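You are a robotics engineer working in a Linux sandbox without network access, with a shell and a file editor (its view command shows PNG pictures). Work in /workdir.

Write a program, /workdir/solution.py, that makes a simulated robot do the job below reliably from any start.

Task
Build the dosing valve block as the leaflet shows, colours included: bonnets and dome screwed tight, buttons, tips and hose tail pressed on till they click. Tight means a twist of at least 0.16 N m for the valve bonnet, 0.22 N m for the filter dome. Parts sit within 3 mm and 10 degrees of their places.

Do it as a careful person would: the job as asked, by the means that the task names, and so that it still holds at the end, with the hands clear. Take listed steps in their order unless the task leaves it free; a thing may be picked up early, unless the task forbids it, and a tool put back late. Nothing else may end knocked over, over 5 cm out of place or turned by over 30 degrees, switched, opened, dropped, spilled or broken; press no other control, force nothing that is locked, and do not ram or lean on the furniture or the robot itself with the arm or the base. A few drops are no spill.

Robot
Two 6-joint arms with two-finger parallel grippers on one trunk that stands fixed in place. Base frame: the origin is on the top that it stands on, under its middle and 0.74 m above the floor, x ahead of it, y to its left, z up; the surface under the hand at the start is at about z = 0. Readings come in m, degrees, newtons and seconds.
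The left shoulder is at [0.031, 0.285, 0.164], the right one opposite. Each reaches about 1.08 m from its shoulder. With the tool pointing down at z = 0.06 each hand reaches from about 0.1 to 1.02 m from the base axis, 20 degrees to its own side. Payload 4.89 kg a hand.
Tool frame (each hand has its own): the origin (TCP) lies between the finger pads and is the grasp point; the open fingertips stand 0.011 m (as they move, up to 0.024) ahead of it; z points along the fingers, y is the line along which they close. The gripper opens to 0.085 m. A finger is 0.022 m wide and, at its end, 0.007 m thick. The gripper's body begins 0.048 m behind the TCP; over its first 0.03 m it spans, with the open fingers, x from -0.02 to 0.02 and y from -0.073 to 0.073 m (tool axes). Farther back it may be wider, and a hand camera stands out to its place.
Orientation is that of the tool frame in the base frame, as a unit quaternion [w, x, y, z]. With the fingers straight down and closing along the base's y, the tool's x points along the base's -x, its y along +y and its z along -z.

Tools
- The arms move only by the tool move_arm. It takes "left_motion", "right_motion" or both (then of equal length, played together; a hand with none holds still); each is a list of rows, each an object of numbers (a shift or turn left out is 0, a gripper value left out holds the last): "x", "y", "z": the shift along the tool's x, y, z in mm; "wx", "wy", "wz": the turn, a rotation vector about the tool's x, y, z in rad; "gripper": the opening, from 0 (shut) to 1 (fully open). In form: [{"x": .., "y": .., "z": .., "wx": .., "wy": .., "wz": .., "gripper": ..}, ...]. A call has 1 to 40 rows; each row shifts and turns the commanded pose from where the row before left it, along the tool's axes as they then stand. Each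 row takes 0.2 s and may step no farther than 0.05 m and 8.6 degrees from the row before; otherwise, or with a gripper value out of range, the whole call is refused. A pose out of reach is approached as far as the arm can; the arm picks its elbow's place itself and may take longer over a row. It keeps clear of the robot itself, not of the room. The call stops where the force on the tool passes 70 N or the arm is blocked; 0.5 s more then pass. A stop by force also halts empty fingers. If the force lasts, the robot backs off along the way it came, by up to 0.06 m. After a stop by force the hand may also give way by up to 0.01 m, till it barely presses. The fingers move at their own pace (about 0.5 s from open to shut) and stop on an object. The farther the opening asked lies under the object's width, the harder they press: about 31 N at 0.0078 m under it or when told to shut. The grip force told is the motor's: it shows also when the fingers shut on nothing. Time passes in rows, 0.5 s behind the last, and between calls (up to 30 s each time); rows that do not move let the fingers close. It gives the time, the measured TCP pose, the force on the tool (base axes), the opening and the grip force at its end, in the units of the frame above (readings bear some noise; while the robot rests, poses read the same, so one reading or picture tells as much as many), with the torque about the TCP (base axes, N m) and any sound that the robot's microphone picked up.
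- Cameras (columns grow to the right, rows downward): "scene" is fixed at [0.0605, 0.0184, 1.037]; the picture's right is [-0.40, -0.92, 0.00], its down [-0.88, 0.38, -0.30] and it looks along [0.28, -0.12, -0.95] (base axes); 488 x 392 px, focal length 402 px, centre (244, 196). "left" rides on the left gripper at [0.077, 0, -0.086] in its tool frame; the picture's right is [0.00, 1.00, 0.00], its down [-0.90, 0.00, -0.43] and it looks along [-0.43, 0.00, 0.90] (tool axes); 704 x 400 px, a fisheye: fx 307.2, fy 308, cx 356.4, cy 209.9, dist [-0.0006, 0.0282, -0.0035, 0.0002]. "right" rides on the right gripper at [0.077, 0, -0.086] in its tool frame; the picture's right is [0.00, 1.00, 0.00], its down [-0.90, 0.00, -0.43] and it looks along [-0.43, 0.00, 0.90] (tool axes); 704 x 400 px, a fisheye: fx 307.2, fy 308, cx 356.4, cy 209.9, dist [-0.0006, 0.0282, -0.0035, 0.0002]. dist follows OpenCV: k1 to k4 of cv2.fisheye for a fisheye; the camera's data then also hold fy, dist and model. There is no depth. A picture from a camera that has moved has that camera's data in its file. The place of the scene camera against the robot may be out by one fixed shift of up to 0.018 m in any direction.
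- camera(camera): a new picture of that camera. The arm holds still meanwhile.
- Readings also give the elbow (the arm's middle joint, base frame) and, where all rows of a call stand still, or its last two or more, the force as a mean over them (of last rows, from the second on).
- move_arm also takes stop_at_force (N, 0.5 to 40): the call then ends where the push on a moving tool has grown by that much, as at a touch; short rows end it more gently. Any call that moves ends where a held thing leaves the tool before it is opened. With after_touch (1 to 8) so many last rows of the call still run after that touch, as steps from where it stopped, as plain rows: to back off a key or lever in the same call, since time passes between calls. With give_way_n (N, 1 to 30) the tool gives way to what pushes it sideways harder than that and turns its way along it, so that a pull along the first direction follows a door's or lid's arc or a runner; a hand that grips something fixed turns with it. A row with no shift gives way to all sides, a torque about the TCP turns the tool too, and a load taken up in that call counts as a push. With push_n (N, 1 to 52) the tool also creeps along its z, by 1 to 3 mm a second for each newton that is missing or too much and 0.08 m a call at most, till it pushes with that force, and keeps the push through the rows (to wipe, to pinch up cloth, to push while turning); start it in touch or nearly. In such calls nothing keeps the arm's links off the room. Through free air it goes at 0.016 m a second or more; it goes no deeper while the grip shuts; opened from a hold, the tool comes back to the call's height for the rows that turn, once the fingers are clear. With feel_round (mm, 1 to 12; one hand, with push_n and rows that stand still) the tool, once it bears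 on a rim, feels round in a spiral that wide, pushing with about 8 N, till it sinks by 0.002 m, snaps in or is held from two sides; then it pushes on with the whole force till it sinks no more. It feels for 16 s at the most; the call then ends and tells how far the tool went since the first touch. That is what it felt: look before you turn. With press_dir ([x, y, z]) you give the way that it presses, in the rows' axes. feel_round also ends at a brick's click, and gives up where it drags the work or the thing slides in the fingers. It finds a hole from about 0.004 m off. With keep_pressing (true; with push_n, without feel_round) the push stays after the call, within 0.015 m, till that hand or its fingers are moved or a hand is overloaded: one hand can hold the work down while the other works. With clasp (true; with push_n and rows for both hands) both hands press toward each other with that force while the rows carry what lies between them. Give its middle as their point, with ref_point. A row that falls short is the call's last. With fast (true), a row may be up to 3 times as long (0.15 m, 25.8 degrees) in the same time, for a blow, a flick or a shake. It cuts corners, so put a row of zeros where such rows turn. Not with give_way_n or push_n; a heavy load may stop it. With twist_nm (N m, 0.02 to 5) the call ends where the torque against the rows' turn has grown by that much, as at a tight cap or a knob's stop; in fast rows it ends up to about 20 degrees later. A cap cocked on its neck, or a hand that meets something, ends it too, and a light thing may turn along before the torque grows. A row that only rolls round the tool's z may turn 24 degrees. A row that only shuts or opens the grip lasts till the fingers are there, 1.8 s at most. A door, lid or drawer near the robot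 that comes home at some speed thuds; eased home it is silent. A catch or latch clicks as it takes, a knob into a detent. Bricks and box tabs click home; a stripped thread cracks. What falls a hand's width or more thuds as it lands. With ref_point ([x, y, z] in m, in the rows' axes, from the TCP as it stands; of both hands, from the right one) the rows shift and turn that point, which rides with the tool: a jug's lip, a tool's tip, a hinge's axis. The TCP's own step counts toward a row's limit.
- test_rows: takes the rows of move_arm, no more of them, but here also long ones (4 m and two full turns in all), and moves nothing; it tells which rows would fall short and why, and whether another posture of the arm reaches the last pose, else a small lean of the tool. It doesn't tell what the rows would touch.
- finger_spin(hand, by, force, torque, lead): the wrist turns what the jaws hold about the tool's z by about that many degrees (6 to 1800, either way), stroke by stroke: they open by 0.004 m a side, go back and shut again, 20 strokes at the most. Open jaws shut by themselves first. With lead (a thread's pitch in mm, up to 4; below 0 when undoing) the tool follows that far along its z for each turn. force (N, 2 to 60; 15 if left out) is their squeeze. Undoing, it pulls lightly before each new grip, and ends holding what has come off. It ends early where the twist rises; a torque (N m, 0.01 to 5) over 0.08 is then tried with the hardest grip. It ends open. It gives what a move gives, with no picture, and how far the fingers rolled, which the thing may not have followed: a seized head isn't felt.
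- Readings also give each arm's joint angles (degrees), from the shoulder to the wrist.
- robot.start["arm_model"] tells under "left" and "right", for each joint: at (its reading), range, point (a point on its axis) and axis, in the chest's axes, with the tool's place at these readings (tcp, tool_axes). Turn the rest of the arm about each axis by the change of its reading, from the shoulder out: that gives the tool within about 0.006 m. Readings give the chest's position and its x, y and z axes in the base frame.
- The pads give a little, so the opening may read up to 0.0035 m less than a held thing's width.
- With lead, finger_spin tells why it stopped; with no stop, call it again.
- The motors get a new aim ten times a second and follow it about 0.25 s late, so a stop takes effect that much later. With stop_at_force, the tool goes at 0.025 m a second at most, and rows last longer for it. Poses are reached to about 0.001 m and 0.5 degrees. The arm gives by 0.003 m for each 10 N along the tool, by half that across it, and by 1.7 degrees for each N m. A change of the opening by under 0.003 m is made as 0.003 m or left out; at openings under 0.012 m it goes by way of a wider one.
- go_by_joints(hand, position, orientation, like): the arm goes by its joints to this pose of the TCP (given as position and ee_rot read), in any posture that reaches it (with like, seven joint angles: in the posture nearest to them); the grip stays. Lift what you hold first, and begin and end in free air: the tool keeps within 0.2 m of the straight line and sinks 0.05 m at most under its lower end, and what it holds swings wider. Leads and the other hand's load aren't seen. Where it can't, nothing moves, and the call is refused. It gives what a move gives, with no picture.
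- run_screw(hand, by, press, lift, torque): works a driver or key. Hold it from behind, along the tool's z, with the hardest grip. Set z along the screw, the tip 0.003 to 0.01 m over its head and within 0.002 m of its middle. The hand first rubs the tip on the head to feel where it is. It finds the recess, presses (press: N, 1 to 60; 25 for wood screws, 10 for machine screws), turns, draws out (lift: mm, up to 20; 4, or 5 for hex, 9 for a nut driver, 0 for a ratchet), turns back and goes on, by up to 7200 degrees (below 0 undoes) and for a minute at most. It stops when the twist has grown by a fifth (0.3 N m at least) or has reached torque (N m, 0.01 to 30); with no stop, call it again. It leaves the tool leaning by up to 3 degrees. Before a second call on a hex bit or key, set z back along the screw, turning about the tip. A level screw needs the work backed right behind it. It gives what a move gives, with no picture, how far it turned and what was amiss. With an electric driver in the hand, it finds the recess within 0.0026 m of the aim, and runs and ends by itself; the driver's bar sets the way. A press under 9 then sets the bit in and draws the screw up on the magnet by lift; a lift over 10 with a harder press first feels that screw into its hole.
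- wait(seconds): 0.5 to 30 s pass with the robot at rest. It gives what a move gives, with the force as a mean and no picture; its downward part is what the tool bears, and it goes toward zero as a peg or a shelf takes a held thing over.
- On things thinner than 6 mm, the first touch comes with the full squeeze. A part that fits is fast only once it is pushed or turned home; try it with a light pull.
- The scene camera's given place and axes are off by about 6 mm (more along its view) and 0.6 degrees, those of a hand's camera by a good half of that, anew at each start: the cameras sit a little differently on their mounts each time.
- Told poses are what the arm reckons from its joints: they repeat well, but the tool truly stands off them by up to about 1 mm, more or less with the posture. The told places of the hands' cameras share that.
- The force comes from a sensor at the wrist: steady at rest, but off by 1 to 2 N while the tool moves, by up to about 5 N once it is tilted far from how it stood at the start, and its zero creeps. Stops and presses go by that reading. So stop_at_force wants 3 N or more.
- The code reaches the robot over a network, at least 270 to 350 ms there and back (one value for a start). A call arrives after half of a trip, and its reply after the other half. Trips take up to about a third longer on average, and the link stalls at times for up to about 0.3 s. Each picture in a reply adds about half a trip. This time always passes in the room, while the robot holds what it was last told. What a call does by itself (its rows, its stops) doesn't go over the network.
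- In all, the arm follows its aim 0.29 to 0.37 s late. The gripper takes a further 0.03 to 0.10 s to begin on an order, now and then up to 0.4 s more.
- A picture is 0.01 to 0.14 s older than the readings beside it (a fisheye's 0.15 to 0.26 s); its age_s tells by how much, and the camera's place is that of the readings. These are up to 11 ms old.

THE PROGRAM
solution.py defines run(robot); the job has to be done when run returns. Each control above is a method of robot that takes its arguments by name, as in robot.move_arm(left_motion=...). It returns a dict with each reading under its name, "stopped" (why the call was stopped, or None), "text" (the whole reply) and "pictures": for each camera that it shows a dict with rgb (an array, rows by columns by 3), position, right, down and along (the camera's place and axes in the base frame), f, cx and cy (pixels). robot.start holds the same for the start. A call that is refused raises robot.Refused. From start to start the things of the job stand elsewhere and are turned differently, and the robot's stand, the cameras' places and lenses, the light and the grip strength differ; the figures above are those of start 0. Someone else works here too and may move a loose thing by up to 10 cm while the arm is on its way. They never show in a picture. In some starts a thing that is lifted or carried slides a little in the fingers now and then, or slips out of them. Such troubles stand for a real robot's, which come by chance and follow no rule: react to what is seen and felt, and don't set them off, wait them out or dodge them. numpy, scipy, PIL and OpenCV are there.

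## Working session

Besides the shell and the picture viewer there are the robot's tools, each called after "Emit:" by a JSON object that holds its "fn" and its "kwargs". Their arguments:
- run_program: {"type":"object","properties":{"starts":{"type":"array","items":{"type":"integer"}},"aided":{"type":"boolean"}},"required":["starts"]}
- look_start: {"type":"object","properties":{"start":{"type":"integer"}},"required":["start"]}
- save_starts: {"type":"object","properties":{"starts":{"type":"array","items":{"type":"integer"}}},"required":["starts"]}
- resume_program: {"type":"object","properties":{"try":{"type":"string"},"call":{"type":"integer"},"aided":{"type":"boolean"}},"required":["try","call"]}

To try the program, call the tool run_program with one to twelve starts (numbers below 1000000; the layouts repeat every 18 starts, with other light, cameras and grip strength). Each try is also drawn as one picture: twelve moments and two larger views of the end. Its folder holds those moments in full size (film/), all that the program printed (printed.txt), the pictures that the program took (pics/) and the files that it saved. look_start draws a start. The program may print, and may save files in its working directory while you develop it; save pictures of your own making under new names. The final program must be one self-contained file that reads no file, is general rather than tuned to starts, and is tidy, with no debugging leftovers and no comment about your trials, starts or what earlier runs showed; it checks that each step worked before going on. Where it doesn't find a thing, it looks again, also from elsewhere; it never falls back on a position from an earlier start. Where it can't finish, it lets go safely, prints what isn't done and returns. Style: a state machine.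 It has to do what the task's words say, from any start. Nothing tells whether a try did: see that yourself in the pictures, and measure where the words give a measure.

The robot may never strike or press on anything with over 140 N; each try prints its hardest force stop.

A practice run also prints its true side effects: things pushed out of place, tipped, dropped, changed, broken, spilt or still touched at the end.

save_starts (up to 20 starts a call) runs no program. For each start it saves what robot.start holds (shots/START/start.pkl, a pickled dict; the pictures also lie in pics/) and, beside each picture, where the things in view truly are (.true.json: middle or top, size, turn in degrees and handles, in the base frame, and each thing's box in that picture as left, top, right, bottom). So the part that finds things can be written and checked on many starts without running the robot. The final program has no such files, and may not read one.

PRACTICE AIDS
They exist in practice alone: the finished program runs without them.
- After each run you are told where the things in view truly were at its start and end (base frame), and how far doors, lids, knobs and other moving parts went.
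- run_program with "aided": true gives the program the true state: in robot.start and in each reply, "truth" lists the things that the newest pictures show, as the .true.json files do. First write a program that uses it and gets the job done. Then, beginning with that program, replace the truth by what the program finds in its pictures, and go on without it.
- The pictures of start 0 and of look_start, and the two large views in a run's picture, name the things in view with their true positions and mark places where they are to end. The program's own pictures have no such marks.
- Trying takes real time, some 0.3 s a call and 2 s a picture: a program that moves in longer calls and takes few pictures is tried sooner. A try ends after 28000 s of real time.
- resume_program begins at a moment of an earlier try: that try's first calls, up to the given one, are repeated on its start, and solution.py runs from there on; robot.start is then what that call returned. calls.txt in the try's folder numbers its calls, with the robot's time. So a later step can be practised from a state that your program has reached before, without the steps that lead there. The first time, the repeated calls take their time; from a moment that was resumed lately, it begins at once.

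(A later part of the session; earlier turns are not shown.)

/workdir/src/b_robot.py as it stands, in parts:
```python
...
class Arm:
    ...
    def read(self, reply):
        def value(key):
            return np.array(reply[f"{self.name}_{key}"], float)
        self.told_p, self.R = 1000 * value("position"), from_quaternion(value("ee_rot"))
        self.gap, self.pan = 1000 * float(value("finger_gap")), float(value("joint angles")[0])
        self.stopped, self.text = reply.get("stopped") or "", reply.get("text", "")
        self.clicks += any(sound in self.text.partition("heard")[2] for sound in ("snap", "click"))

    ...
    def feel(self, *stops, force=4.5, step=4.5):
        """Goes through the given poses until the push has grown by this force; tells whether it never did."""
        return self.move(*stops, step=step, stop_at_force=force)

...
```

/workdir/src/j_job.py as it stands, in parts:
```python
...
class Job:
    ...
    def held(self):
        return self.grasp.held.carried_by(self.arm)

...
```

Emit:
{"fn": "run_program", "kwargs": {"starts": [0,1], "aided": true}}

```text
start 0: the program ran to its end; ended at 1168 s after 376 calls; force stops 0; side effects: none; picture: runs/008_start0/film.png
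truly, at the start (base frame, m): valve seat middle [0.305, 0.115, 0.016], turned -90.0 degrees; blue valve stem middle [0.431, 0.095, 0.045], turned -94.0 degrees; valve spring middle [0.494, -0.081, 0.019], turned 122.0 degrees; white nozzle middle [0.4, 0.136, 0.027], turned 38.0 degrees; valve seat middle [0.146, -0.242, 0.007], turned 100.0 degrees; red valve stem middle [0.465, -0.305, 0.045], turned -90.0 degrees; valve spring middle [0.465, -0.375, 0.019], turned -90.0 degrees; black nozzle middle [0.385, -0.305, 0.027], turned -90.0 degrees; inlet filter middle [0.175, -0.181, 0.021], turned -30.0 degrees; bowl gasket middle [0.255, -0.165, 0.019], turned -90.0 degrees; valve bonnet middle [0.358, 0.195, 0.029], turned 26.0 degrees; blue valve button middle [0.275, 0.205, 0.017], turned -90.0 degrees; yellow metering tip middle [0.255, 0.045, 0.026], turned -90.0 degrees; valve bonnet middle [0.365, -0.395, 0.035], turned -90.0 degrees; red valve button middle [0.275, -0.395, 0.017], turned -90.0 degrees; purple metering tip middle [0.291, -0.231, 0.016], turned 75.0 degrees
truly, at the end (base frame, m): blue valve stem middle [0.424, -0.095, 0.079], turned -93.0 degrees; white nozzle middle [0.373, -0.094, 0.044], turned 53.0 degrees; black nozzle middle [0.373, -0.185, 0.044], turned -83.0 degrees; inlet filter middle [0.424, -0.004, 0.074], turned -29.0 degrees; bowl gasket middle [0.424, -0.005, 0.045], turned -165.0 degrees; valve bonnet middle [0.425, -0.185, 0.071], turned 140.0 degrees; blue valve button middle [0.424, -0.095, 0.114], turned -90.0 degrees; yellow metering tip middle [0.373, -0.094, 0.067], turned -89.0 degrees; valve bonnet middle [0.425, -0.095, 0.071], turned -82.0 degrees; red valve button middle [0.425, -0.185, 0.114], turned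 -90.0 degrees; purple metering tip middle [0.373, -0.185, 0.066], turned 142.0 degrees; filter dome middle [0.424, -0.005, 0.076], turned -100.0 degrees; hose tail middle [0.372, -0.005, 0.054], turned -90.0 degrees; orange team shirt middle [0.404, -0.657, 0.05], its own corners (two of the hem, then the upper outer ends) [[0.486, -0.678, 0.002], [0.452, -0.662, 0.001], [0.502, -0.565, 0.011], [0.47, -0.613, 0.001]], the middle of its top edge [0.387, -0.672, 0.1], 12% lying open; table football ball middle [0.385, 0.355, 0.022], turned 90.0 degrees
done 18 t1168 cpu33 1:pick

start 1: the program ran to its end; ended at 679 s after 268 calls; force stops 0; side effects: none; picture: runs/008_start1/film.png
truly, at the start (base frame, m): valve seat middle [0.305, 0.165, 0.016], turned -90.0 degrees; blue valve stem middle [0.413, 0.22, 0.045], turned -86.0 degrees; valve spring middle [0.494, 0.199, 0.019], turned 16.0 degrees; white nozzle middle [0.35, 0.186, 0.027], turned -46.0 degrees; valve seat middle [0.216, -0.06, 0.016], turned -148.0 degrees; red valve stem middle [0.465, -0.255, 0.045], turned -90.0 degrees; valve spring middle [0.465, -0.325, 0.019], turned -90.0 degrees; black nozzle middle [0.385, -0.255, 0.027], turned -90.0 degrees; inlet filter middle [0.323, -0.298, 0.03], turned 126.0 degrees; bowl gasket middle [0.255, -0.115, 0.019], turned -90.0 degrees; valve bonnet middle [0.365, 0.255, 0.035], turned -90.0 degrees; blue valve button middle [0.275, 0.255, 0.017], turned -90.0 degrees; yellow metering tip middle [0.255, 0.095, 0.026], turned -90.0 degrees; valve bonnet middle [0.365, -0.345, 0.035], turned -90.0 degrees; red valve button middle [0.275, -0.345, 0.017], turned -90.0 degrees; purple metering tip middle [0.218, -0.16, 0.016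], turned 176.0 degrees
truly, at the end (base frame, m): valve seat middle [0.425, -0.045, 0.06], turned -90.0 degrees; blue valve stem middle [0.425, -0.045, 0.079], turned -86.0 degrees; valve spring middle [0.424, -0.045, 0.083], turned 16.0 degrees; white nozzle middle [0.35, 0.186, 0.027], turned -46.0 degrees; valve seat middle [0.495, -0.194, 0.02], turned 21.0 degrees; red valve stem middle [0.487, -0.171, 0.018], turned -153.0 degrees; valve spring middle [0.481, -0.152, 0.016], turned -160.0 degrees; black nozzle middle [0.385, -0.255, 0.027], turned -90.0 degrees; inlet filter middle [0.426, 0.045, 0.074], turned 126.0 degrees; bowl gasket middle [0.425, 0.046, 0.046], turned -165.0 degrees; valve bonnet middle [0.365, 0.255, 0.035], turned -90.0 degrees; blue valve button middle [0.275, 0.255, 0.017], turned -90.0 degrees; yellow metering tip middle [0.255, 0.095, 0.026], turned -90.0 degrees; valve bonnet middle [0.365, -0.345, 0.035], turned -90.0 degrees; red valve button middle [0.275, -0.345, 0.017], turned -90.0 degrees; purple metering tip middle [0.218, -0.161, 0.016], turned -95.0 degrees
Not done: dome (left), bonnet (middle), bonnet (right), blue button (middle), red button (right), white nozzle (middle), black nozzle (right), hose tail (left), yellow tip (middle), purple tip (right)
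done 8 t679 cpu40 7:inspect 7:search 7:insert 8:approach 8:inspect 8:search 8:approach 8:approach 8:approach 8:approach 8:approach 8:approach 8:approach 8:approach 8:approach 8:approach 8:approach 8:approach
```

```bash
cd /workdir; cat > lg.py <<'E'
import sys,re
run=sys.argv[1]; L=open(f'/workdir/runs/{run}/log.txt').read().split('\n'); mode=sys.argv[2] if len(sys.argv)>2 else ''
if mode:
    a,b=map(int,mode.split('-')); on=False
    for l in L:
        m=re.match(r'#(\d+)',l)
        if m: on=a<=int(m.group(1))<=b
        if on: print(re.sub(r"\{'stop_at_force': ([\d.]+)\}",r'f\1',l)[:230])
else:
    n=0; out=''
    for l in L:
        m=re.match(r'#(\d+)',l)
        if m:
            n=m.group(1)
            if 'heard' in l or 'left the' in l or 'finger' in l or 'feel' in l: out+=' <'+re.sub(r'.*?(heard.*|the held.*|fingers rolled.*|feel.*)',r'\1',l)[:70]+'>'
        elif l.startswith('== choose'): print(out); out=f'#{n} '+l[10:]+':'
        elif l.startswith('=='): out+=' '+l.split()[1].upper()[:4]
        else: out+=' '+re.sub(r' +',' ',re.sub(r'cpu0\.\d','',l)).strip()
    print(out)
E
python lg.py 008_start0 | cut -c1-900
```

```text
 SURV survey yellow tip [254.9 45.2 25.5] l0.0 h-63 s1.41 orange gasket [ 254.9 -164.9 18.4] l0.0 h142 s1.36 red button [ 274.8 -395.1 17. ] l0.0 h72 s1.35 blue button [274.9 205.2 17. ] l0.0 h-150 s1.33 white nozzle [400. 135.8 26.6] l0.0 h63 s1.31 green seat [305. 115.3 16.1] l0.0 h114 s1.23 white bonnet [ 364.9 -395.1 35.1] l0.0 h62 s1.21 teal filter [ 175.2 -180.8 21.1] l0.0 h-77 s1.18 green seat [ 146.1 -241.6 7.1] l0.0 h-55 s1.16 black dome [434.8 255.1 37.8] l1.9 h144 s1.14 blue stem [431.2 94.8 45.4] l0.0 h-25 s1.11 red stem [ 465. -305.1 45.1] l0.0 h55 s1.04 steel spring [ 464.9 -374.5 19.1] l0.0 h133 s0.96 black nozzle [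 385. -304.9 26.6] l0.0 h65 s0.95 steel spring [493.6 -80.9 19.1] l0.0 h121 s0.92 purple tip [ 290.7 -231.2 16.3] l89.8 h74 s1.07 brass hose tail [254.8 -34.6 33.4] l0.0 h31 s0.81 white bonnet [358.3 195.5 29. ] l90.5 h28 s0.92 cpu13.3
#51 gasket (left) : PLAN right [ 238.7 -160.6 38.5] h75 t0.0 open 21 > [425.2 11.7 86.7] h0 t-0.0 APPR follow orange gasket [ 255.4 -164.3 18.4] l0.0 h69 s1.31 d[0.6 0.5 0. ] snug 0.70 PICK CARR AIM in_hand gasket d[ 0.2 -0.1 -0. ] turn[ 0. -0.4 0. ] s1.21 snug 0.54 block_now [425.08 -94.82 43.1 ] -0.04 snug 0.85 INSE CHEC CHECK gasket (left) [0. 0.1 0.4] lean 0.4 s0.33 snug 0.43 0 0
#64 seat (middle) : PLAN right [ 149.8 -239.4 31.5] h30 t12.0 open 34 > [429.4 -94.8 87. ] h0 t12.0 APPR follow green seat [ 146.5 -241.9 7.1] l0.0 h29 s1.33 d[ 0.5 -0.3 -0. ] snug 0.74 PICK INSP examine green seat [ 146.6 -241.6 7.7] l0.0 h78 s1.36 snug 0.74 n1 PLAN right [ 149.7 -238.6 32.1] h45 t12.0 open 34 > [429.4 -94.8 87. ] h0 t12.0 APPR follow green seat [ 145.9 -242.3 7.7] l0.0 h88 s1.33 d[-0.7 -0.7 -0. ] snug 0.80 PICK CARR AIM in_hand seat d[-1. 0. -0.1] turn[-0. 0.4 -0. ] s0.91 snug 0.55 block_now [425.39 -95.08 43.1 ] -0.02 snug 0.85 INSE CHEC CHECK seat (middle) [ 0. 0.2 -0. ] lean 1.2 s0.88 snug 0.48 0 0
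#90 seat (right) : PLAN left [305. 115.3 41. ] h0 t0.0 open 34 > [ 425.4 -185.1 87.5] h0 t0.0 APPR follow green seat [304.7 115.1 16.1] l0.0 h55 s1.28 d[-0.3 -0.2 -0. ] snug 0.70 PICK CARR AIM in_hand seat d[ 0.2 -0.1 0.1] turn[ 0. 0.3 -0. ] s0.86 snug 0.48 block_now [425.08 -94.99 43.1 ] -0.03 snug 0.69 INSE CHEC CHECK seat (right) [0. 0.1 0.1] lean 1.7 s0.84 snug 0.56 0 0
#105 filter (left) : PLAN right [ 175.2 -180.8 49. ] h0 t0.0 open 32 > [425.1 -5. 105. ] h0 t-0.0 APPR follow teal filter [ 175.6 -181.1 21.1] l0.0 h-74 s1.07 d[ 0.5 -0.3 0. ] snug 0.64 PICK CARR AIM in_hand filter d[ 0.2 0. -0.1] turn[0. 0.2 0. ] s0.86 snug 0.67 block_now [425.24 -95.04 43.1 ] -0.04 snug 0.87 INSE CHEC CHECK filter (left) [-0. 0.3 0.2] lean 1.3 s0.79 snug 0.54 0 0
#120 blue stem (middle) : PLAN left [431.2 94.8 80.5] h0 t0.0 open 20 > [425.2 -95. 122.2] h0 t-0.0 APPR follow blue stem [430.8 95.2 45.4] l0.0 h0 s1.00 d[-0.3 0.4 -0. ] snug 0.55 PICK CARR AIM in_hand stem d[-0.2 -0. -0. ] turn[ 0.1 -0.4 -0. ] s0.80 snug 0.55 block_now [425.09 -95. 43.1 ] -0.03 snug 0.70 INSE CHEC CHECK blue stem (middle) [ 0. 0. -0.5] lean 0.5 s1.08 snug 0.55 0 0
#135 red stem (right) : PLAN right [ 465. -305.1 80.2] h0 t0.0 open 20 > [ 425. -185. 122.2] h0 t-0.0 APPR follow red stem [ 465.3 -305.1 45.1] l0.0 h62 s1.15 d[ 0.3 -0. -0. ] snug 0.63 PICK CARR AIM in_hand stem d[-0.3 -0. -0.1] turn[ 0.1 0. -0. ] s0.96 snug 0.62 block_now [425.33 -94.9 43.1 ] -0.03 snug 0.83 INSE CHEC CHECK red stem (right) [-0. -0.5 0.2] lean 0.5 s1.14 snug 0.61 0 0
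#150 spring (middle) : PLAN right [493.6 -80.9 41.2] h0 t0.0 open 26 > [425.3 -94.9 120.2] h0 t0.0 APPR follow steel spring [494.1 -81.1 19.1] l0.0 h92 s1.19 d[ 0.5 -0.2 -0. ] snug 0.49 PICK CARR AIM in_hand spring d[-0.3 0.1 -0.1] turn[-0.1 -5.9 0. ] s1.43 snug 0.55 block_now [424.94 -94.97 43.1 ] -0.04 snug 0.85 INSE CHEC CHECK spring (middle) [0. 0.1 0.1] lean 0.7 s1.13 snug 0.60 0 0
#163 spring (right) : PLAN right [ 464.9 -374.5 41.2] h0 t0.0 open 26 > [ 424.9 -185. 120.2] h0 t0.0 APPR follow steel spring [ 465.4 -374.5 19.1] l0.0 h129 s1.27 d[ 0.5 0. -0. ] snug 0.51 PICK CARR AIM in_hand spring d[-0.9 -0.1 -0.1] turn[0. 0.3 0. ] s1.47 snug 0.56 block_now [425.15 -94.97 43.1 ] -0.03 snug 0.83 INSE CHEC CHECK spring (right) [0. 0.1 0.4] lean 1.3 s0.76 snug 0.50 0 0
#176 dome (left) : INSP examine black dome [435.2 255.2 37.1] l0.0 h142 s1.17 snug 0.45 n2 cpu1.0 PLAN left [435.2 255.2 62.6] h0 t0.0 open 51 > [425.2 -5. 109.6] h0 t0.0 APPR follow black dome [434.8 254.9 37.1] l0.0 h166 s1.39 d[-0.3 -0.3 -0. ] snug 0.56 PICK CARR AIM in_hand dome d[-0.1 0.1 0.1] turn[ 0. -0.7 -0. ] s0.90 snug 0.51 block_now [424.92 -95.18 43.1 ] -0.04 snug 0.71 INSE SCRE <fingers rolled: 1037.0 | strokes: 8> CHEC CHECK dome (left) [-0. 0.3 -0.5] lean 0.3 s0.60 snug 0.36 0 True
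#199 bonnet (middle) : PLAN right [ 364.9 -395.1 62.5] h0 t0.0 open 51 > [424.9 -95.2 106.5] h0 t-0.0 APPR follow white bonnet [ 365.6 -394.9 35.1] l0.0 h81 s1.17 d[ 0.7 0.1 -0. ] snug 0.64 PICK CARR AIM in_hand bonnet d[0.2 0. 0.2] turn[-0. -0. 0.] s1.16 snug 0.60 block_now [424.64 -94.56 43.1 ] 0.02 snug 0.80 INSE SCRE <fingers rolled: 1030.0 | strokes: 7> <fingers rolled: 29.0 | strokes: 2> CHEC CHECK bonnet (middle) [0.1 0. 0.4] lean 0.3 s1.05 snug 0.49 0 True
#219 bonnet (right) : INSP examine white bonnet [348.2 214.7 29.6] l88.1 h30 s0.62 snug 0.18 n3 cpu2.1 PLAN left [363.6 223.8 41.7] h30 t40.0 open 51 > [354.6 219.7 53.4] h30 t-48.1 STAGED APPR follow white bonnet [347. 217.2 29.6] l88.1 h28 s1.14 d[-1.2 2.4 -0. ] snug 0.59 PICK CARR AIM in_hand bonnet d[-0.5 -0.1 0.1] turn[ 0. -0.7 -0.1] s0.78 snug 0.52 SET_ INSP examine white bonnet [364.8 225.9 35.2] l0.0 h-125 s1.14 snug 0.59 n2 cpu1.0 PLAN left [364.8 225.9 62.5] h0 t0.0 open 51 > [ 424.7 -184.6 106.5] h0 t0.0 APPR follow white bonnet [364.9 226. 35.1] l0.0 h-59 s1.22 d[ 0. 0.2 -0. ] snug 0.61 PICK CARR AIM in_hand bonnet d[-0. 0.1 0.1] turn[-0.1 -0.5 0. ] s1.08 snug 0.53 block_now [424.62 -94.79 43.1 ] 0.04 snug 0.56 INSE SCRE <fingers rolled: 1047.0 | strokes: 8> CHEC CHECK bonnet (right) [0. 0.2 0.3] lean 0.3 s1.10 snug 0.61 0 True
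#259 blue button (middle) : PLAN left [274.9 205.2 37.1] h0 t0.0 open 38 > [424.6 -94.8 139.3] h0 t0.0 APPR follow blue button [275.3 205.3 17. ] l0.0 h-157 s1.28 d[0.4 0.1 0. ] snug 0.76 PICK CARR AIM in_hand button d[-0. 0.1 -0.2] turn[-0. -0.9 -0. ] s1.01 snug 0.65 block_now [424.48 -94.88 43.1 ] 0.04 snug 0.53 INSE <heard: snap> CHEC CHECK blue button (middle) [ 0. -0.2 0.1] lean 0.7 s1.20 snug 0.53 1 0
#273 red button (right) : PLAN right [ 278.8 -395.1 36.7] h0 t12.0 open 38 > [ 428.6 -184.9 138.8] h0 t12.0 APPR follow red button [ 275.5 -395.3 17. ] l0.0 h79 s1.38 d[ 0.7 -0.2 0. ] snug 0.76 PICK CARR AIM in_hand button d[ 0.1 -0. -0.2] turn[0. 0.1 0. ] s1.10 snug 0.64 block_now [424.82 -94.6 43.1 ] 0.10 snug 0.73 INSE <heard: snap> CHEC CHECK red button (right) [-0. -0.2 0.9] lean 0.4 s1.10 snug 0.52 1 0
#288 white nozzle (middle) : PLAN left [400. 135.8 55. ] h0 t0.0 open 34 > [372.8 -94.7 81. ] h0 t-0.0 APPR follow white nozzle [399.8 135.8 26.6] l0.0 h63 s1.34 d[-0.2 0. 0. ] snug 0.62 PICK CARR AIM in_hand nozzle d[0. 0. 0.1] turn[-0. 0.7 -0. ] s0.69 snug 0.47 block_now [424.63 -94.99 43.1 ] 0.10 snug 0.57 INSE CHEC CHECK white nozzle (middle) [ 0. -0. 0.1] lean 0.6 s1.18 snug 0.70 0 0
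#303 black nozzle (right) : PLAN right [ 385. -304.9 55. ] h0 t0.0 open 34 > [ 372.8 -185.1 81. ] h0 t-0.0 APPR follow black nozzle [ 385.2 -305.1 26.6] l0.0 h45 s1.18 d[ 0.2 -0.2 -0. ] snug 0.64 PICK CARR AIM in_hand nozzle d[-0.1 0. 0.1] turn[0. 0.1 0. ] s0.84 snug 0.54 block_now [424.8 -94.49 43.1 ] 0.13 snug 0.80 INSE CHEC CHECK black nozzle (right) [ 0. -0.1 -0.2] lean 1.3 s1.15 snug 0.72 0 0
#318 hose tail (left) : PLAN right [254.8 -34.6 61.5] h0 t0.0 open 24 > [372.6 -4.6 88.2] h0 t-0.0 APPR follow brass hose tail [255.3 -35. 33.4] l0.0 h33 s1.37 d[ 0.5 -0.4 -0. ] snug 0.46 PICK CARR AIM in_hand hose tail d[ 0. 0. -0.] turn[-0. 2. 0.] s1.18 snug 0.43 block_now [424.79 -94.89 43.1 ] 0.15 snug 0.84 INSE PRES <heard: snap> CHEC CHECK hose tail (left) [-0. 0. 1.8] lean 0.8 s1.17 snug 0.47 1 0
#336 yellow tip (middle) : PLAN right [254.9 45.2 47.4] h0 t0.0 open 25 > [372.8 -95. 92.5] h0 t-0.0 APPR follow yellow tip [255.3 45.1 25.5] l0.0 h-12 s1.63 d[ 0.4 -0.2 0. ] snug 0.51 PICK CARR AIM in_hand tip d[-0.3 0. -0. ] turn[-0. 0.3 -0. ] s1.07 snug 0.50 block_now [424.54 -94.73 43.1 ] 0.13 snug 0.72 INSE <feel_round': 3} stopped in row 8 (right hand): it sank and bears again> CHEC CHECK yellow tip (middle) [-0. 0.6 1. ] lean 1.1 s1.43 snug 0.57 1 0
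#350 purple tip (right) : INSP examine purple tip [ 286.8 -229.9 16.4] l89.8 h74 s1.36 snug 0.58 n3 cpu2.7 PLAN right [ 290.9 -215.4 36.1] h74 t35.0 open 25 > [ 353.2 -184.8 85.8] h0 t-54.8 APPR follow purple tip [ 287.1 -229.7 16.4] l89.8 h75 s1.19 d[0.3 0.3 0. ] snug 0.67 PICK CARR AIM in_hand tip d[-0. -0. -0.] turn[ 0. -0.2 -0. ] s0.92 snug 0.58 block_now [424.94 -94.68 43.1 ] 0.17 snug 0.65 INSE <feel_round': 3, 'press_dir': [0.8168350242396573, 0.002759577784593436> PRES <heard: snap> CHEC CHECK purple tip (right) [-0. -0.4 -0. ] lean 1.1 s1.35 snug 0.48 1 0
#375 end : FINI 
```

View /workdir/runs/008_start0/film.png

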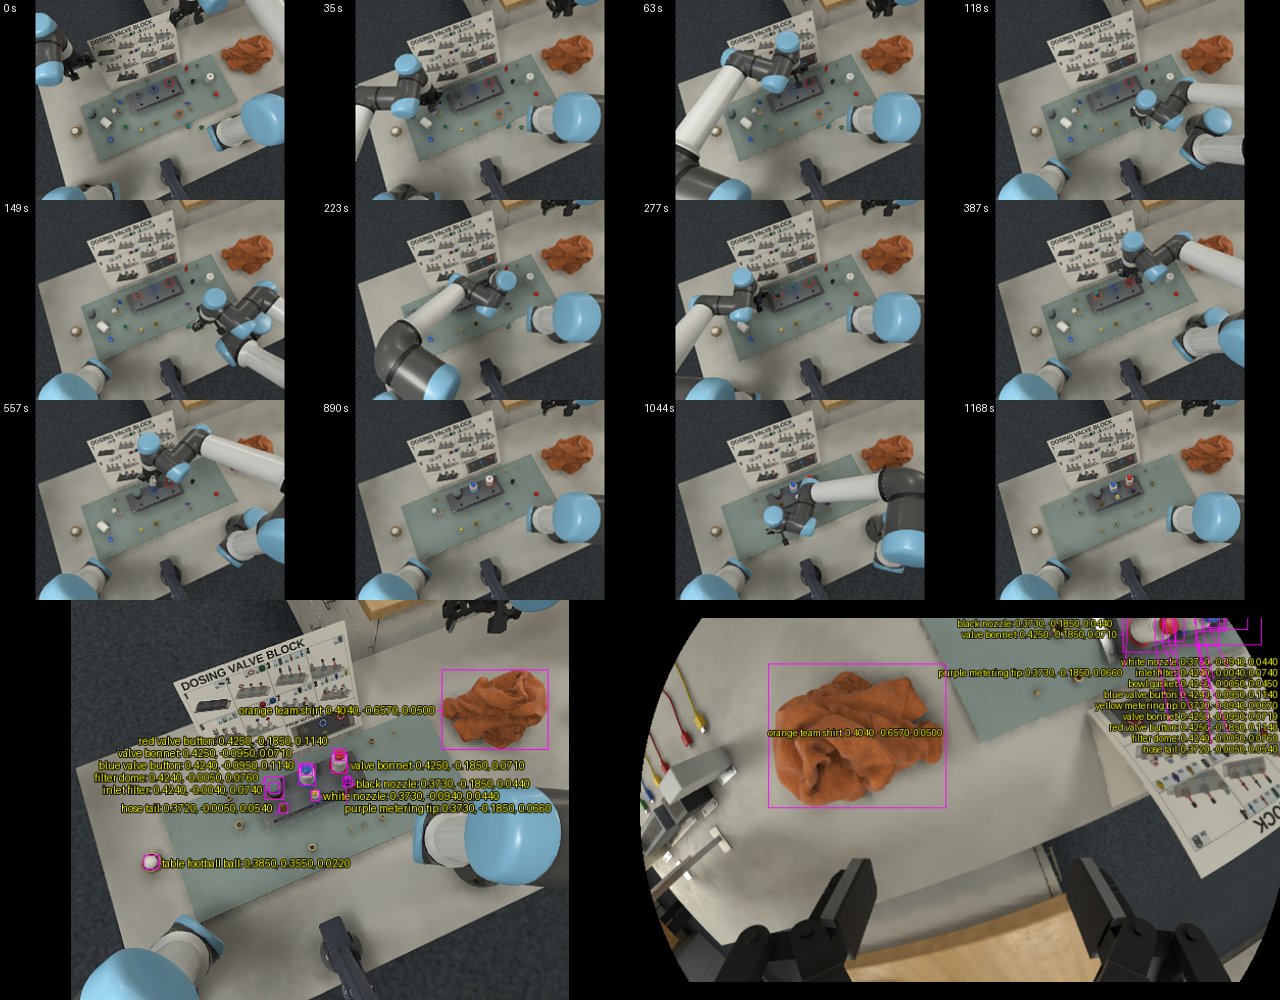

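```bash
cd /workdir && python lg.py 008_start0 64-76; python lg.py 008_start0 324-334;  python lg.py 008_start0 340-347; python lg.py 008_start0 362-374
```

```text
#64 pic 25 0 check
    CHECK gasket (left) [0.  0.1 0.4] lean 0.4 s0.33 snug 0.43 0 0
== choose seat (middle) 
== plan seat (middle) 
     right [ 149.8 -239.4   31.5] h30 t12.0 open 34 > [429.4 -94.8  87. ] h0 t12.0 
== approach seat (middle) 
#65 220/141s move_a r [ 149.1 -238.7   76.2] F [ 0.4  0.5 -0.3] Tz 0.00 g 34.1/0   
#66 pic 26 1 approach
    follow green seat [ 146.5 -241.9    7.1] l0.0 h29 s1.33 d[ 0.5 -0.3 -0. ] snug 0.74 cpu0.0
== pick seat (middle) 
#67 224/143s move_a r [ 149.2 -238.5   73.3] F [0.  0.3 0.7] Tz 0.02 g 34.1/0 f4.5  right hand out of reach, approached as far as the arm can: row 2 (row 2: the arm would meet the robot's body; short by 0.004 m and 0.0 degrees)
#68 225/144s move_a r [ 149.3 -238.5   73.3] F [0.4 0.1 0.4] Tz 0.01 g 34.1/0   
#69 227/146s move_a r [ 149.4 -238.8  119. ] F [0.4 0.  1. ] Tz -0.01 g 34.1/0   
== inspect seat (middle) {'setback': 1}
#70 230/148s move_a r [ 148.4 -238.2  118. ] F [ 0.1 -0.1  0.4] Tz -0.01 g 85.2/0   right hand out of reach, approached as far as the arm can: row 3 (row 3: the arm would meet the robot's body; short by 0.0 m and 5.0 degrees)
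#71 231/149s move_a r [ 148.5 -238.2  118.2] F [0.  0.1 0.1] Tz 0.00 g 85.2/0   right hand out of reach, approached as far as the arm can: row 1 (row 1: the arm would meet the robot's body; short by 0.001 m and 7.0 degrees)
#72 233/150s move_a r [ 148.5 -238.2  118.2] F [ 0.2  0.1 -0.4] Tz 0.00 g 85.2/0   right hand out of reach, approached as far as the arm can: row 1 (row 1: the arm would meet the robot's body; short by 0.001 m and 7.0 degrees)
#73 234/151s move_a r [ 148.5 -238.2  118.2] F [0.2 0.  0.3] Tz -0.01 g 85.2/0   right hand out of reach, approached as far as the arm can: row 1 (row 1: the arm would meet the robot's body; short by 0.001 m and 6.0 degrees)
#74 235/153s move_a r [ 148.5 -237.8  118.4] F [-0.2  0.1  0.2] Tz -0.01 g 85.2/0   right hand out of reach, approached as far as the arm can: row 3 (row 3: the arm would meet the robot's body; short by 0.0 m and 6.0 degrees)
#75 238/155s move_a r [ 159.2 -234.5   41.4] F [0.3 0.9 0.7] Tz 0.05 g 85.2/0   
#76 pic 27 1 inspect
    examine green seat [ 146.6 -241.6    7.7] l0.0 h78 s1.36 snug 0.74 n1 cpu0.7
== plan seat (middle) {'setback': 1}
     right [ 149.7 -238.6   32.1] h45 t12.0 open 34 > [429.4 -94.8  87. ] h0 t12.0 
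== approach seat (middle) {'setback': 1}
#324 2001/1011s move_a r [373.3  -4.3 114.4] F [0.4 0.9 0.2] Tz 0.01 g 12.0/31   
== aim hose tail (left) 
#325 pic 80 15 aim
    in_hand hose tail d[ 0.  0. -0.] turn[-0.  2.  0.] s1.18 snug 0.43 cpu0.1
    block_now [424.79 -94.89  43.1 ] 0.15 snug 0.84 cpu0.0
== insert hose tail (left) 
#326 2007/1014s move_a r [371.8  -5.2  96.5] F [ 0.   0.5 -0.8] Tz 0.01 g 12.0/31 f4.5  
#327 2012/1017s move_a r [371.7  -4.8  85. ] F [0.3 0.4 1.1] Tz 0.00 g 12.0/31 f4.5 stopped in row 7 (right hand): TOUCH 
#328 2019/1019s move_a r [371.9  -4.3  84.7] F [-0.2  0.   1.2] Tz 0.00 g 12.0/30 f16 stopped in row 8 (right hand): TOUCH 
#329 2023/1021s move_a r [371.7  -4.6  84.5] F [0.4 0.6 0.2] Tz -0.01 g 19.7/0   
#330 2026/1023s move_a r [371.3  -4.8 134.6] F [ 0.3  0.6 -0.2] Tz 0.00 g 19.7/0   
== press hose tail (left) 
#331 2028/1025s move_a r [372.6  -4.9 123.8] F [0.5 0.3 0.2] Tz 0.01 g 0.0/26   
#332 2034/1028s move_a r [372.7  -4.8 102.2] F [0.4 0.7 0.3] Tz 0.01 g 0.0/21 f4.5 stopped in row 12 (right hand): TOUCH 
#333 2044/1030s move_a r [372.5  -4.9 100.8] F [-6.4 -4.2 30.3] Tz -0.01 g 0.0/21 {'push_n': 30}  heard: snap
#334 2048/1032s move_a r [372.2  -5.5 119.3] F [ 0.1  0.6 -0.7] Tz 0.00 g 0.0/25   
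== check hose tail (left) {'press': 1}
#340 2068/1045s move_a r [255.5  45.   47.6] F [0.5 0.4 0.1] Tz 0.00 g 13.9/31   
#341 2072/1047s move_a r [255.1  44.7  92.4] F [ 0.1  1.1 -0.4] Tz -0.02 g 13.9/30   
== carry yellow tip (middle) 
#342 2082/1051s move_a r [372.9 -94.5 119.6] F [0.5 0.9 0. ] Tz 0.00 g 13.9/31   
== aim yellow tip (middle) 
#343 pic 83 16 aim
    in_hand tip d[-0.3  0.  -0. ] turn[-0.   0.3 -0. ] s1.07 snug 0.50 cpu0.1
    block_now [424.54 -94.73  43.1 ] 0.13 snug 0.72 cpu0.0
== insert yellow tip (middle) 
#344 2096/1055s move_a r [373.2 -94.4 102.1] F [0.2 0.9 0.1] Tz -0.01 g 13.9/30 f4.5  
#345 2103/1057s move_a r [373.1 -94.5  95.3] F [ 0.5  0.7 -0.3] Tz -0.01 g 13.9/31 f4.5 stopped in row 6 (right hand): TOUCH 
#346 2168/1073s move_a r [373.3 -93.7  88.4] F [-0.4  0.9 -0.3] Tz -0.01 g 13.9/31 {'push_n': 9, 'feel_round': 3} stopped in row 8 (right hand): it sank and bears again, or is held from two sides the right tool went since the firs
#347 2172/1074s move_a r [373.3 -93.7  88.3] F [-0.2  1.3 -0.1] Tz -0.01 g 21.6/0   
#362 2240/1119s move_a r [ 352.8 -185.   113.7] F [ 1.2  0.2 -2.8] Tz 0.04 g 13.9/31   
== aim purple tip (right) 
#363 pic 89 17 aim
    in_hand tip d[-0. -0. -0.] turn[ 0.  -0.2 -0. ] s0.92 snug 0.58 cpu0.1
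    block_now [424.94 -94.68  43.1 ] 0.17 snug 0.65 cpu0.0
== insert purple tip (right) 
#364 2252/1122s move_a r [ 354.  -184.8   95.3] F [ 1.5 -0.5 -3. ] Tz 0.14 g 13.9/30 f4.5  
#365 2259/1124s move_a r [ 353.9 -184.8   88.1] F [ 0.8  0.4 -2.6] Tz 0.03 g 13.9/31 f4.5 stopped in row 6 (right hand): TOUCH 
#366 2335/1142s move_a r [ 353.7 -185.7   83.3] F [1.4 1.1 5.4] Tz 0.12 g 13.9/31 {'push_n': 9, 'feel_round': 3, 'press_dir': [0.8168350242396573, 0.0027595777845934367, 0.5768647396916726]}  right hand out of reach, approached as
#367 2343/1144s move_a r [ 353.4 -185.8   83.3] F [ 1.7  0.5 -1.5] Tz 0.12 g 13.9/31 f13 stopped in row 6 (right hand): TOUCH 
#368 2348/1146s move_a r [ 353.3 -185.8   82.8] F [ 1.3  0.1 -2.8] Tz 0.08 g 21.6/0   
#369 2350/1148s move_a r [ 353.6 -185.8  133.1] F [ 1.4 -0.1 -3.2] Tz 0.07 g 21.6/0   
== press purple tip (right) 
#370 2355/1152s move_a r [ 373.2 -184.4  129.1] F [0.9 1.2 0. ] Tz -0.01 g 0.0/25   
#371 2360/1156s move_a r [ 373.5 -185.   107.4] F [0.6 0.7 0.1] Tz 0.01 g 0.0/21 f4.5 stopped in row 12 (right hand): TOUCH 
#372 2371/1158s move_a r [ 374.4 -184.4  103.9] F [-3.4  0.4 29.2] Tz -0.01 g 0.0/21 {'push_n': 30}  heard: snap
#373 2377/1160s move_a r [ 373.1 -185.2  122.4] F [ 0.7  1.  -0.4] Tz -0.01 g 0.0/25   
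== check purple tip (right) {'press': 1}
#374 2380/1163s move_a r [ 362.  -184.9  105.2] F [ 1.   0.4 -1.3] Tz 0.01 g 85.2/0   
```

```bash
cd /workdir && python lg.py 008_start1 | tail -n +2 | cut -c1-2400
```

```text
#51 gasket (left) : PLAN right [ 238.8 -110.9 38.7] h75 t0.0 open 21 > [425.3 61.9 86.3] h0 t0.0 APPR follow orange gasket [ 255.1 -114.9 18.5] l0.0 h67 s1.30 d[ 0.2 0.3 -0. ] snug 0.56 PICK CARR AIM in_hand gasket d[-0.7 0. -0.1] turn[ 0. 0.2 -0. ] s1.24 snug 0.41 block_now [425.32 -44.87 42.73] -0.01 snug 0.66 INSE CHEC CHECK gasket (left) [0. 0.3 0.7] lean 1.0 s0.32 snug 0.41 0 0
#64 seat (middle) : PLAN left [304.7 164.8 40.6] h0 t0.0 open 34 > [425.3 -44.9 87.1] h0 t-0.0 APPR follow green seat [304.9 165.1 15.7] l0.0 h-35 s1.20 d[0.3 0.3 0. ] snug 0.71 PICK CARR AIM in_hand seat d[0. 0.1 0. ] turn[ 0. 0.2 -0. ] s0.87 snug 0.47 block_now [425.19 -44.96 42.73] -0.01 snug 0.86 INSE CHEC CHECK seat (middle) [0. 0.3 0.2] lean 0.2 s0.77 snug 0.51 0 0
#79 seat (right) : PLAN left [215.9 -59.9 40.6] h0 t0.0 open 34 > [ 425.2 -135. 87.1] h0 t0.0 APPR follow green seat [215.9 -59.9 15.7] l0.0 h-27 s1.17 d[-0. -0. 0.] snug 0.70 PICK CARR AIM in_hand seat d[-0. 0. 0.] turn[ 0. 0.5 -0. ] s0.94 snug 0.50 block_now [425.2 -44.84 42.73] 0.02 snug 0.82 INSE CHEC CHECK seat (right) [ 0. -0.3 0.4] lean 0.9 s0.81 snug 0.56 0 0
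#93 filter (left) : PLAN right [ 322.9 -298.3 57.7] h0 t0.0 open 32 > [425.2 45.2 104.7] h0 t-0.0 APPR follow teal filter [ 323.2 -298.1 29.7] l0.0 h25 s1.11 d[0.3 0.2 0. ] snug 0.64 PICK CARR AIM in_hand filter d[-0.1 0. -0. ] turn[ 0.2 0.9 -0. ] s0.84 snug 0.55 block_now [425.42 -44.75 42.73] 0.01 snug 0.69 INSE CHEC CHECK filter (left) [ 0. 0.1 -0. ] lean 0.6 s0.81 snug 0.56 0 0
#108 blue stem (middle) : PLAN left [413. 220.2 79.9] h0 t0.0 open 20 > [425.4 -44.8 121.8] h0 t-0.0 APPR follow blue stem [413.2 219.7 44.9] l0.0 h53 s1.06 d[ 0.2 -0.4 0. ] snug 0.62 PICK CARR AIM in_hand stem d[-0.2 -0. -0.1] turn[ 0.1 0.3 -0. ] s0.92 snug 0.58 block_now [425.13 -45.06 42.73] 0.01 snug 0.84 INSE CHEC CHECK blue stem (middle) [-0. 0.4 -0. ] lean 0.4 s1.05 snug 0.58 0 0
#123 red stem (right) : PLAN right [ 465.3 -255.1 79.8] h0 t0.0 open 20 > [ 425.2 -135.1 121.8] h0 t0.0 APPR follow red stem [ 465.3 -255.1 44.7] l0.0 h151 s1.14 d[-0. -0.1 -0. ] snug 0.55 PICK CARR AIM in_hand stem d[-0.2 -0. -0. ] turn[ 0.1 -0. -0. ] s0.83 snug 0.56 block_now [425.27 -44.85 42.73] 0.02 snug 0.61 INSE CHEC CHECK red stem (right) [-0. -0. 0.3] lean 0.6 s1.08 snug 0.61 0 0
#138 spring (middle) : PLAN left [493.1 199.4 40.8] h0 t0.0 open 26 > [425.3 -44.9 119.8] h0 t-0.0 APPR follow steel spring [494.6 199.1 18.7] l0.0 h-15 s1.20 d[ 1.5 -0.4 0. ] snug 0.42 PICK CARR AIM in_hand spring d[-0. -0.1 -0. ] turn[ 0. -0.1 -0. ] s1.40 snug 0.49 block_now [425.18 -44.93 42.73] 0.03 snug 0.85 INSE CHEC CHECK spring (middle) [0. 0.2 1. ] lean 1.3 s0.80 snug 0.46 0 0
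#152 spring (right) : INSP examine steel spring [360.5 158.9 19.4] l65.1 h123 s0.34 snug 0.23 n2 cpu1.2
#156 spring (right) {'setback': 1}: SEAR survey steel spring [ 463.1 -326.2 19.4] l6.1 h-8 s0.83 cpu1.4
#162 spring (right) {'setback': 1, 'mirage': 1}: INSP examine steel spring [ 465.1 -324.8 18.7] l0.0 h-151 s0.69 snug 0.36 n2 cpu2.0 PLAN right [ 465.1 -324.8 40.8] h15 t0.0 open 26 > [ 425.2 -134.9 119.8] h0 t0.0 APPR follow steel spring [ 465.1 -324.8 18.7] l0.0 h-158 s1.02 d[-0. -0. -0.] snug 0.39 PICK CARR AIM in_hand spring d[-0.8 0.2 -0.1] turn[ -0. -22. -0.] s1.35 snug 0.58 block_now [425.21 -44.7 42.73] 0.01 snug 0.61 INSE <feel_round': 3, 'press_dir': [-0.38244084806848816, -0.003922470236599> AIM in_hand spring d[-0.2 0.2 -0. ] turn[ 0. -1.1 0. ] s0.55 snug 0.48 block_now [425.24 -44.62 42.73] 0.01 snug 0.59 INSE <feel_round': 3, 'press_dir': [-0.4012014353245948, -0.0039141603446301> CHEC CHECK spring (right) [-0. 0.3 9.8] lean 0.8 s-0.00 snug 0.16 0 0
#186 dome (left) : PLAN left [434.7 305.1 62.2] h0 t0.0 open 51 > [425.2 45.4 109.2] h0 t0.0 APPR follow black dome [434.1 305.5 36.7] l0.0 h-133 s0.00 d[-0.6 0.4 -0. ] snug 0.09 INSP examine None
#193 dome (left) {'setback': 2}: SEAR survey black dome [413.3 258.1 36.7] l0.0 h28 s1.01 cpu1.3
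#199 dome (left) {'setback': 2, 'mirage': 1}: PLAN left [413.3 258.1 62.2] h0 t0.0 open 51 > [425.2 45.4 109.2] h0 t-0.0 APPR follow black dome [413.1 258.2 36.7] l0.0 h13 s0.00 d[-0.3 0.1 -0. ] snug 0.65 INSP examine black dome [413.6 258.4 36.7] l0.0 h94 s1.24 snug 0.53 n2 cpu1.1 PLAN left [413.6 258.4 62.2] h0 t0.0 open 51 > [425.2 45.4 109.2] h0 t0.0 APPR follow black dome [413.1 258.1 36.7] l0.0 h91 s0.00 d[-0.5 -0.3 -0. ] snug 0.61 INSP examine black dome [413.2 258.3 36.8] l0.0 h83 s1.26 snug 0.54 n2 cpu1.0 PLAN left [413.2 258.3 62.2] h0 t0.0 open 51 > [425.2 45.4 109.2] h0 t-0.0 APPR follow black dome [413.1 258.1 36.7] l0.0 h99 s0.00 d[-0.2 -0.2 -0. ] snug 0.66 INSP examine black dome [413.3 258.7 36.7] l0.0 h96 s1.30 snug 0.55 n2 PLAN left [413.3 258.7 62.2] h-15 t0.0 open 51 > [425.2 45.4 109.2] h0 t0.0 APPR follow black dome [413.2 258.5 36.7] l0.0 h135 s0.00 d[-0.1 -0.2 -0. ] snug 0.63 INSP examine black dome [413.3 258.5 36.7] l0.0 h41 s1.28 snug 0.54 n2 cpu1.0 PLAN left [413.3 258.5 62.2] h45 t0.0 open 51 > [425.2 45.4 109.2] h0 t-0.0 APPR follow black dome [413.2 258.1 36.7] l0.0 h-94 s0.00 d[-0. -0.4 -0. ] snug 0.61 INSP examine black dome [413.5 258.4 36.7] l0.0 h63 s1.29 snug 0.56 n2 PLAN left [413.5 258.4 65.2] h0 t0.0 open 51 > [425.2 45.4 112.2] h0 t-0.0 APPR follow black dome [413. 258.3 36.7] l0.0 h41 s0.00 d[-0.5 -0.1 -0. ] snug 0.69 INSP examine black dome [413.3 258.6 36.7] l0.0 h74 s1.33 snug 0.52 n2 cpu1.0 PLAN left [413.3 258.6 62.2] h-15 t0.0 open 51 > [425.2 45.4 109.2] h0 t-0.0 APPR follow black dome [413.1 258.2 36.7] l0.0 h124 s0.00 d[-0.3 -0.3 -0. ] snug 0.69 INSP examine black dome [413.1 258.5 36.8] l0.0 h109 s1.31 snug 0.55 n2 cpu1.0 PLAN left [413.1 258.5 62.3] h30 t0.0 open 51 > [425.2 45.4 109.2] h0 t-0.0 APPR follow black dome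 [413. 258.1 36.8] l0.0 h-169 s0.00 d[-0.1 -0.4 -0. ] snug 0.60 INSP examine black dome [413.4 258.5 36.7] l0.0 h100 s1.31 snug 0.51 n2 cpu1.1 PLAN left [413.4 258.5 62.2] h45 t0.0 open 51 > [425.2 45.4 109.2] h0 t-0.0 APPR follow black dome [413.1 258.1 36.7] l0.0 h149 s0.00 d[-0.3 -0.4 -0. ] snug 0.61 INSP examine black dome [413.3 258.3 36.7] l0.0 h88 s1.32 snug 0.54 n2 cpu1.0 PLAN left [413.3 258.3 62.2] h-45 t0.0 open 51 > [425.2 45.4 109.2] h0 t0.0 APPR follow black dome [413.3 258.5 36.7] l0.0 h108 s0.00 d[ 0. 0.2 -0. ] snug 0.67 INSP examine black dome [413.3 258.5 36.7] l0.0 h112 s1.3
```

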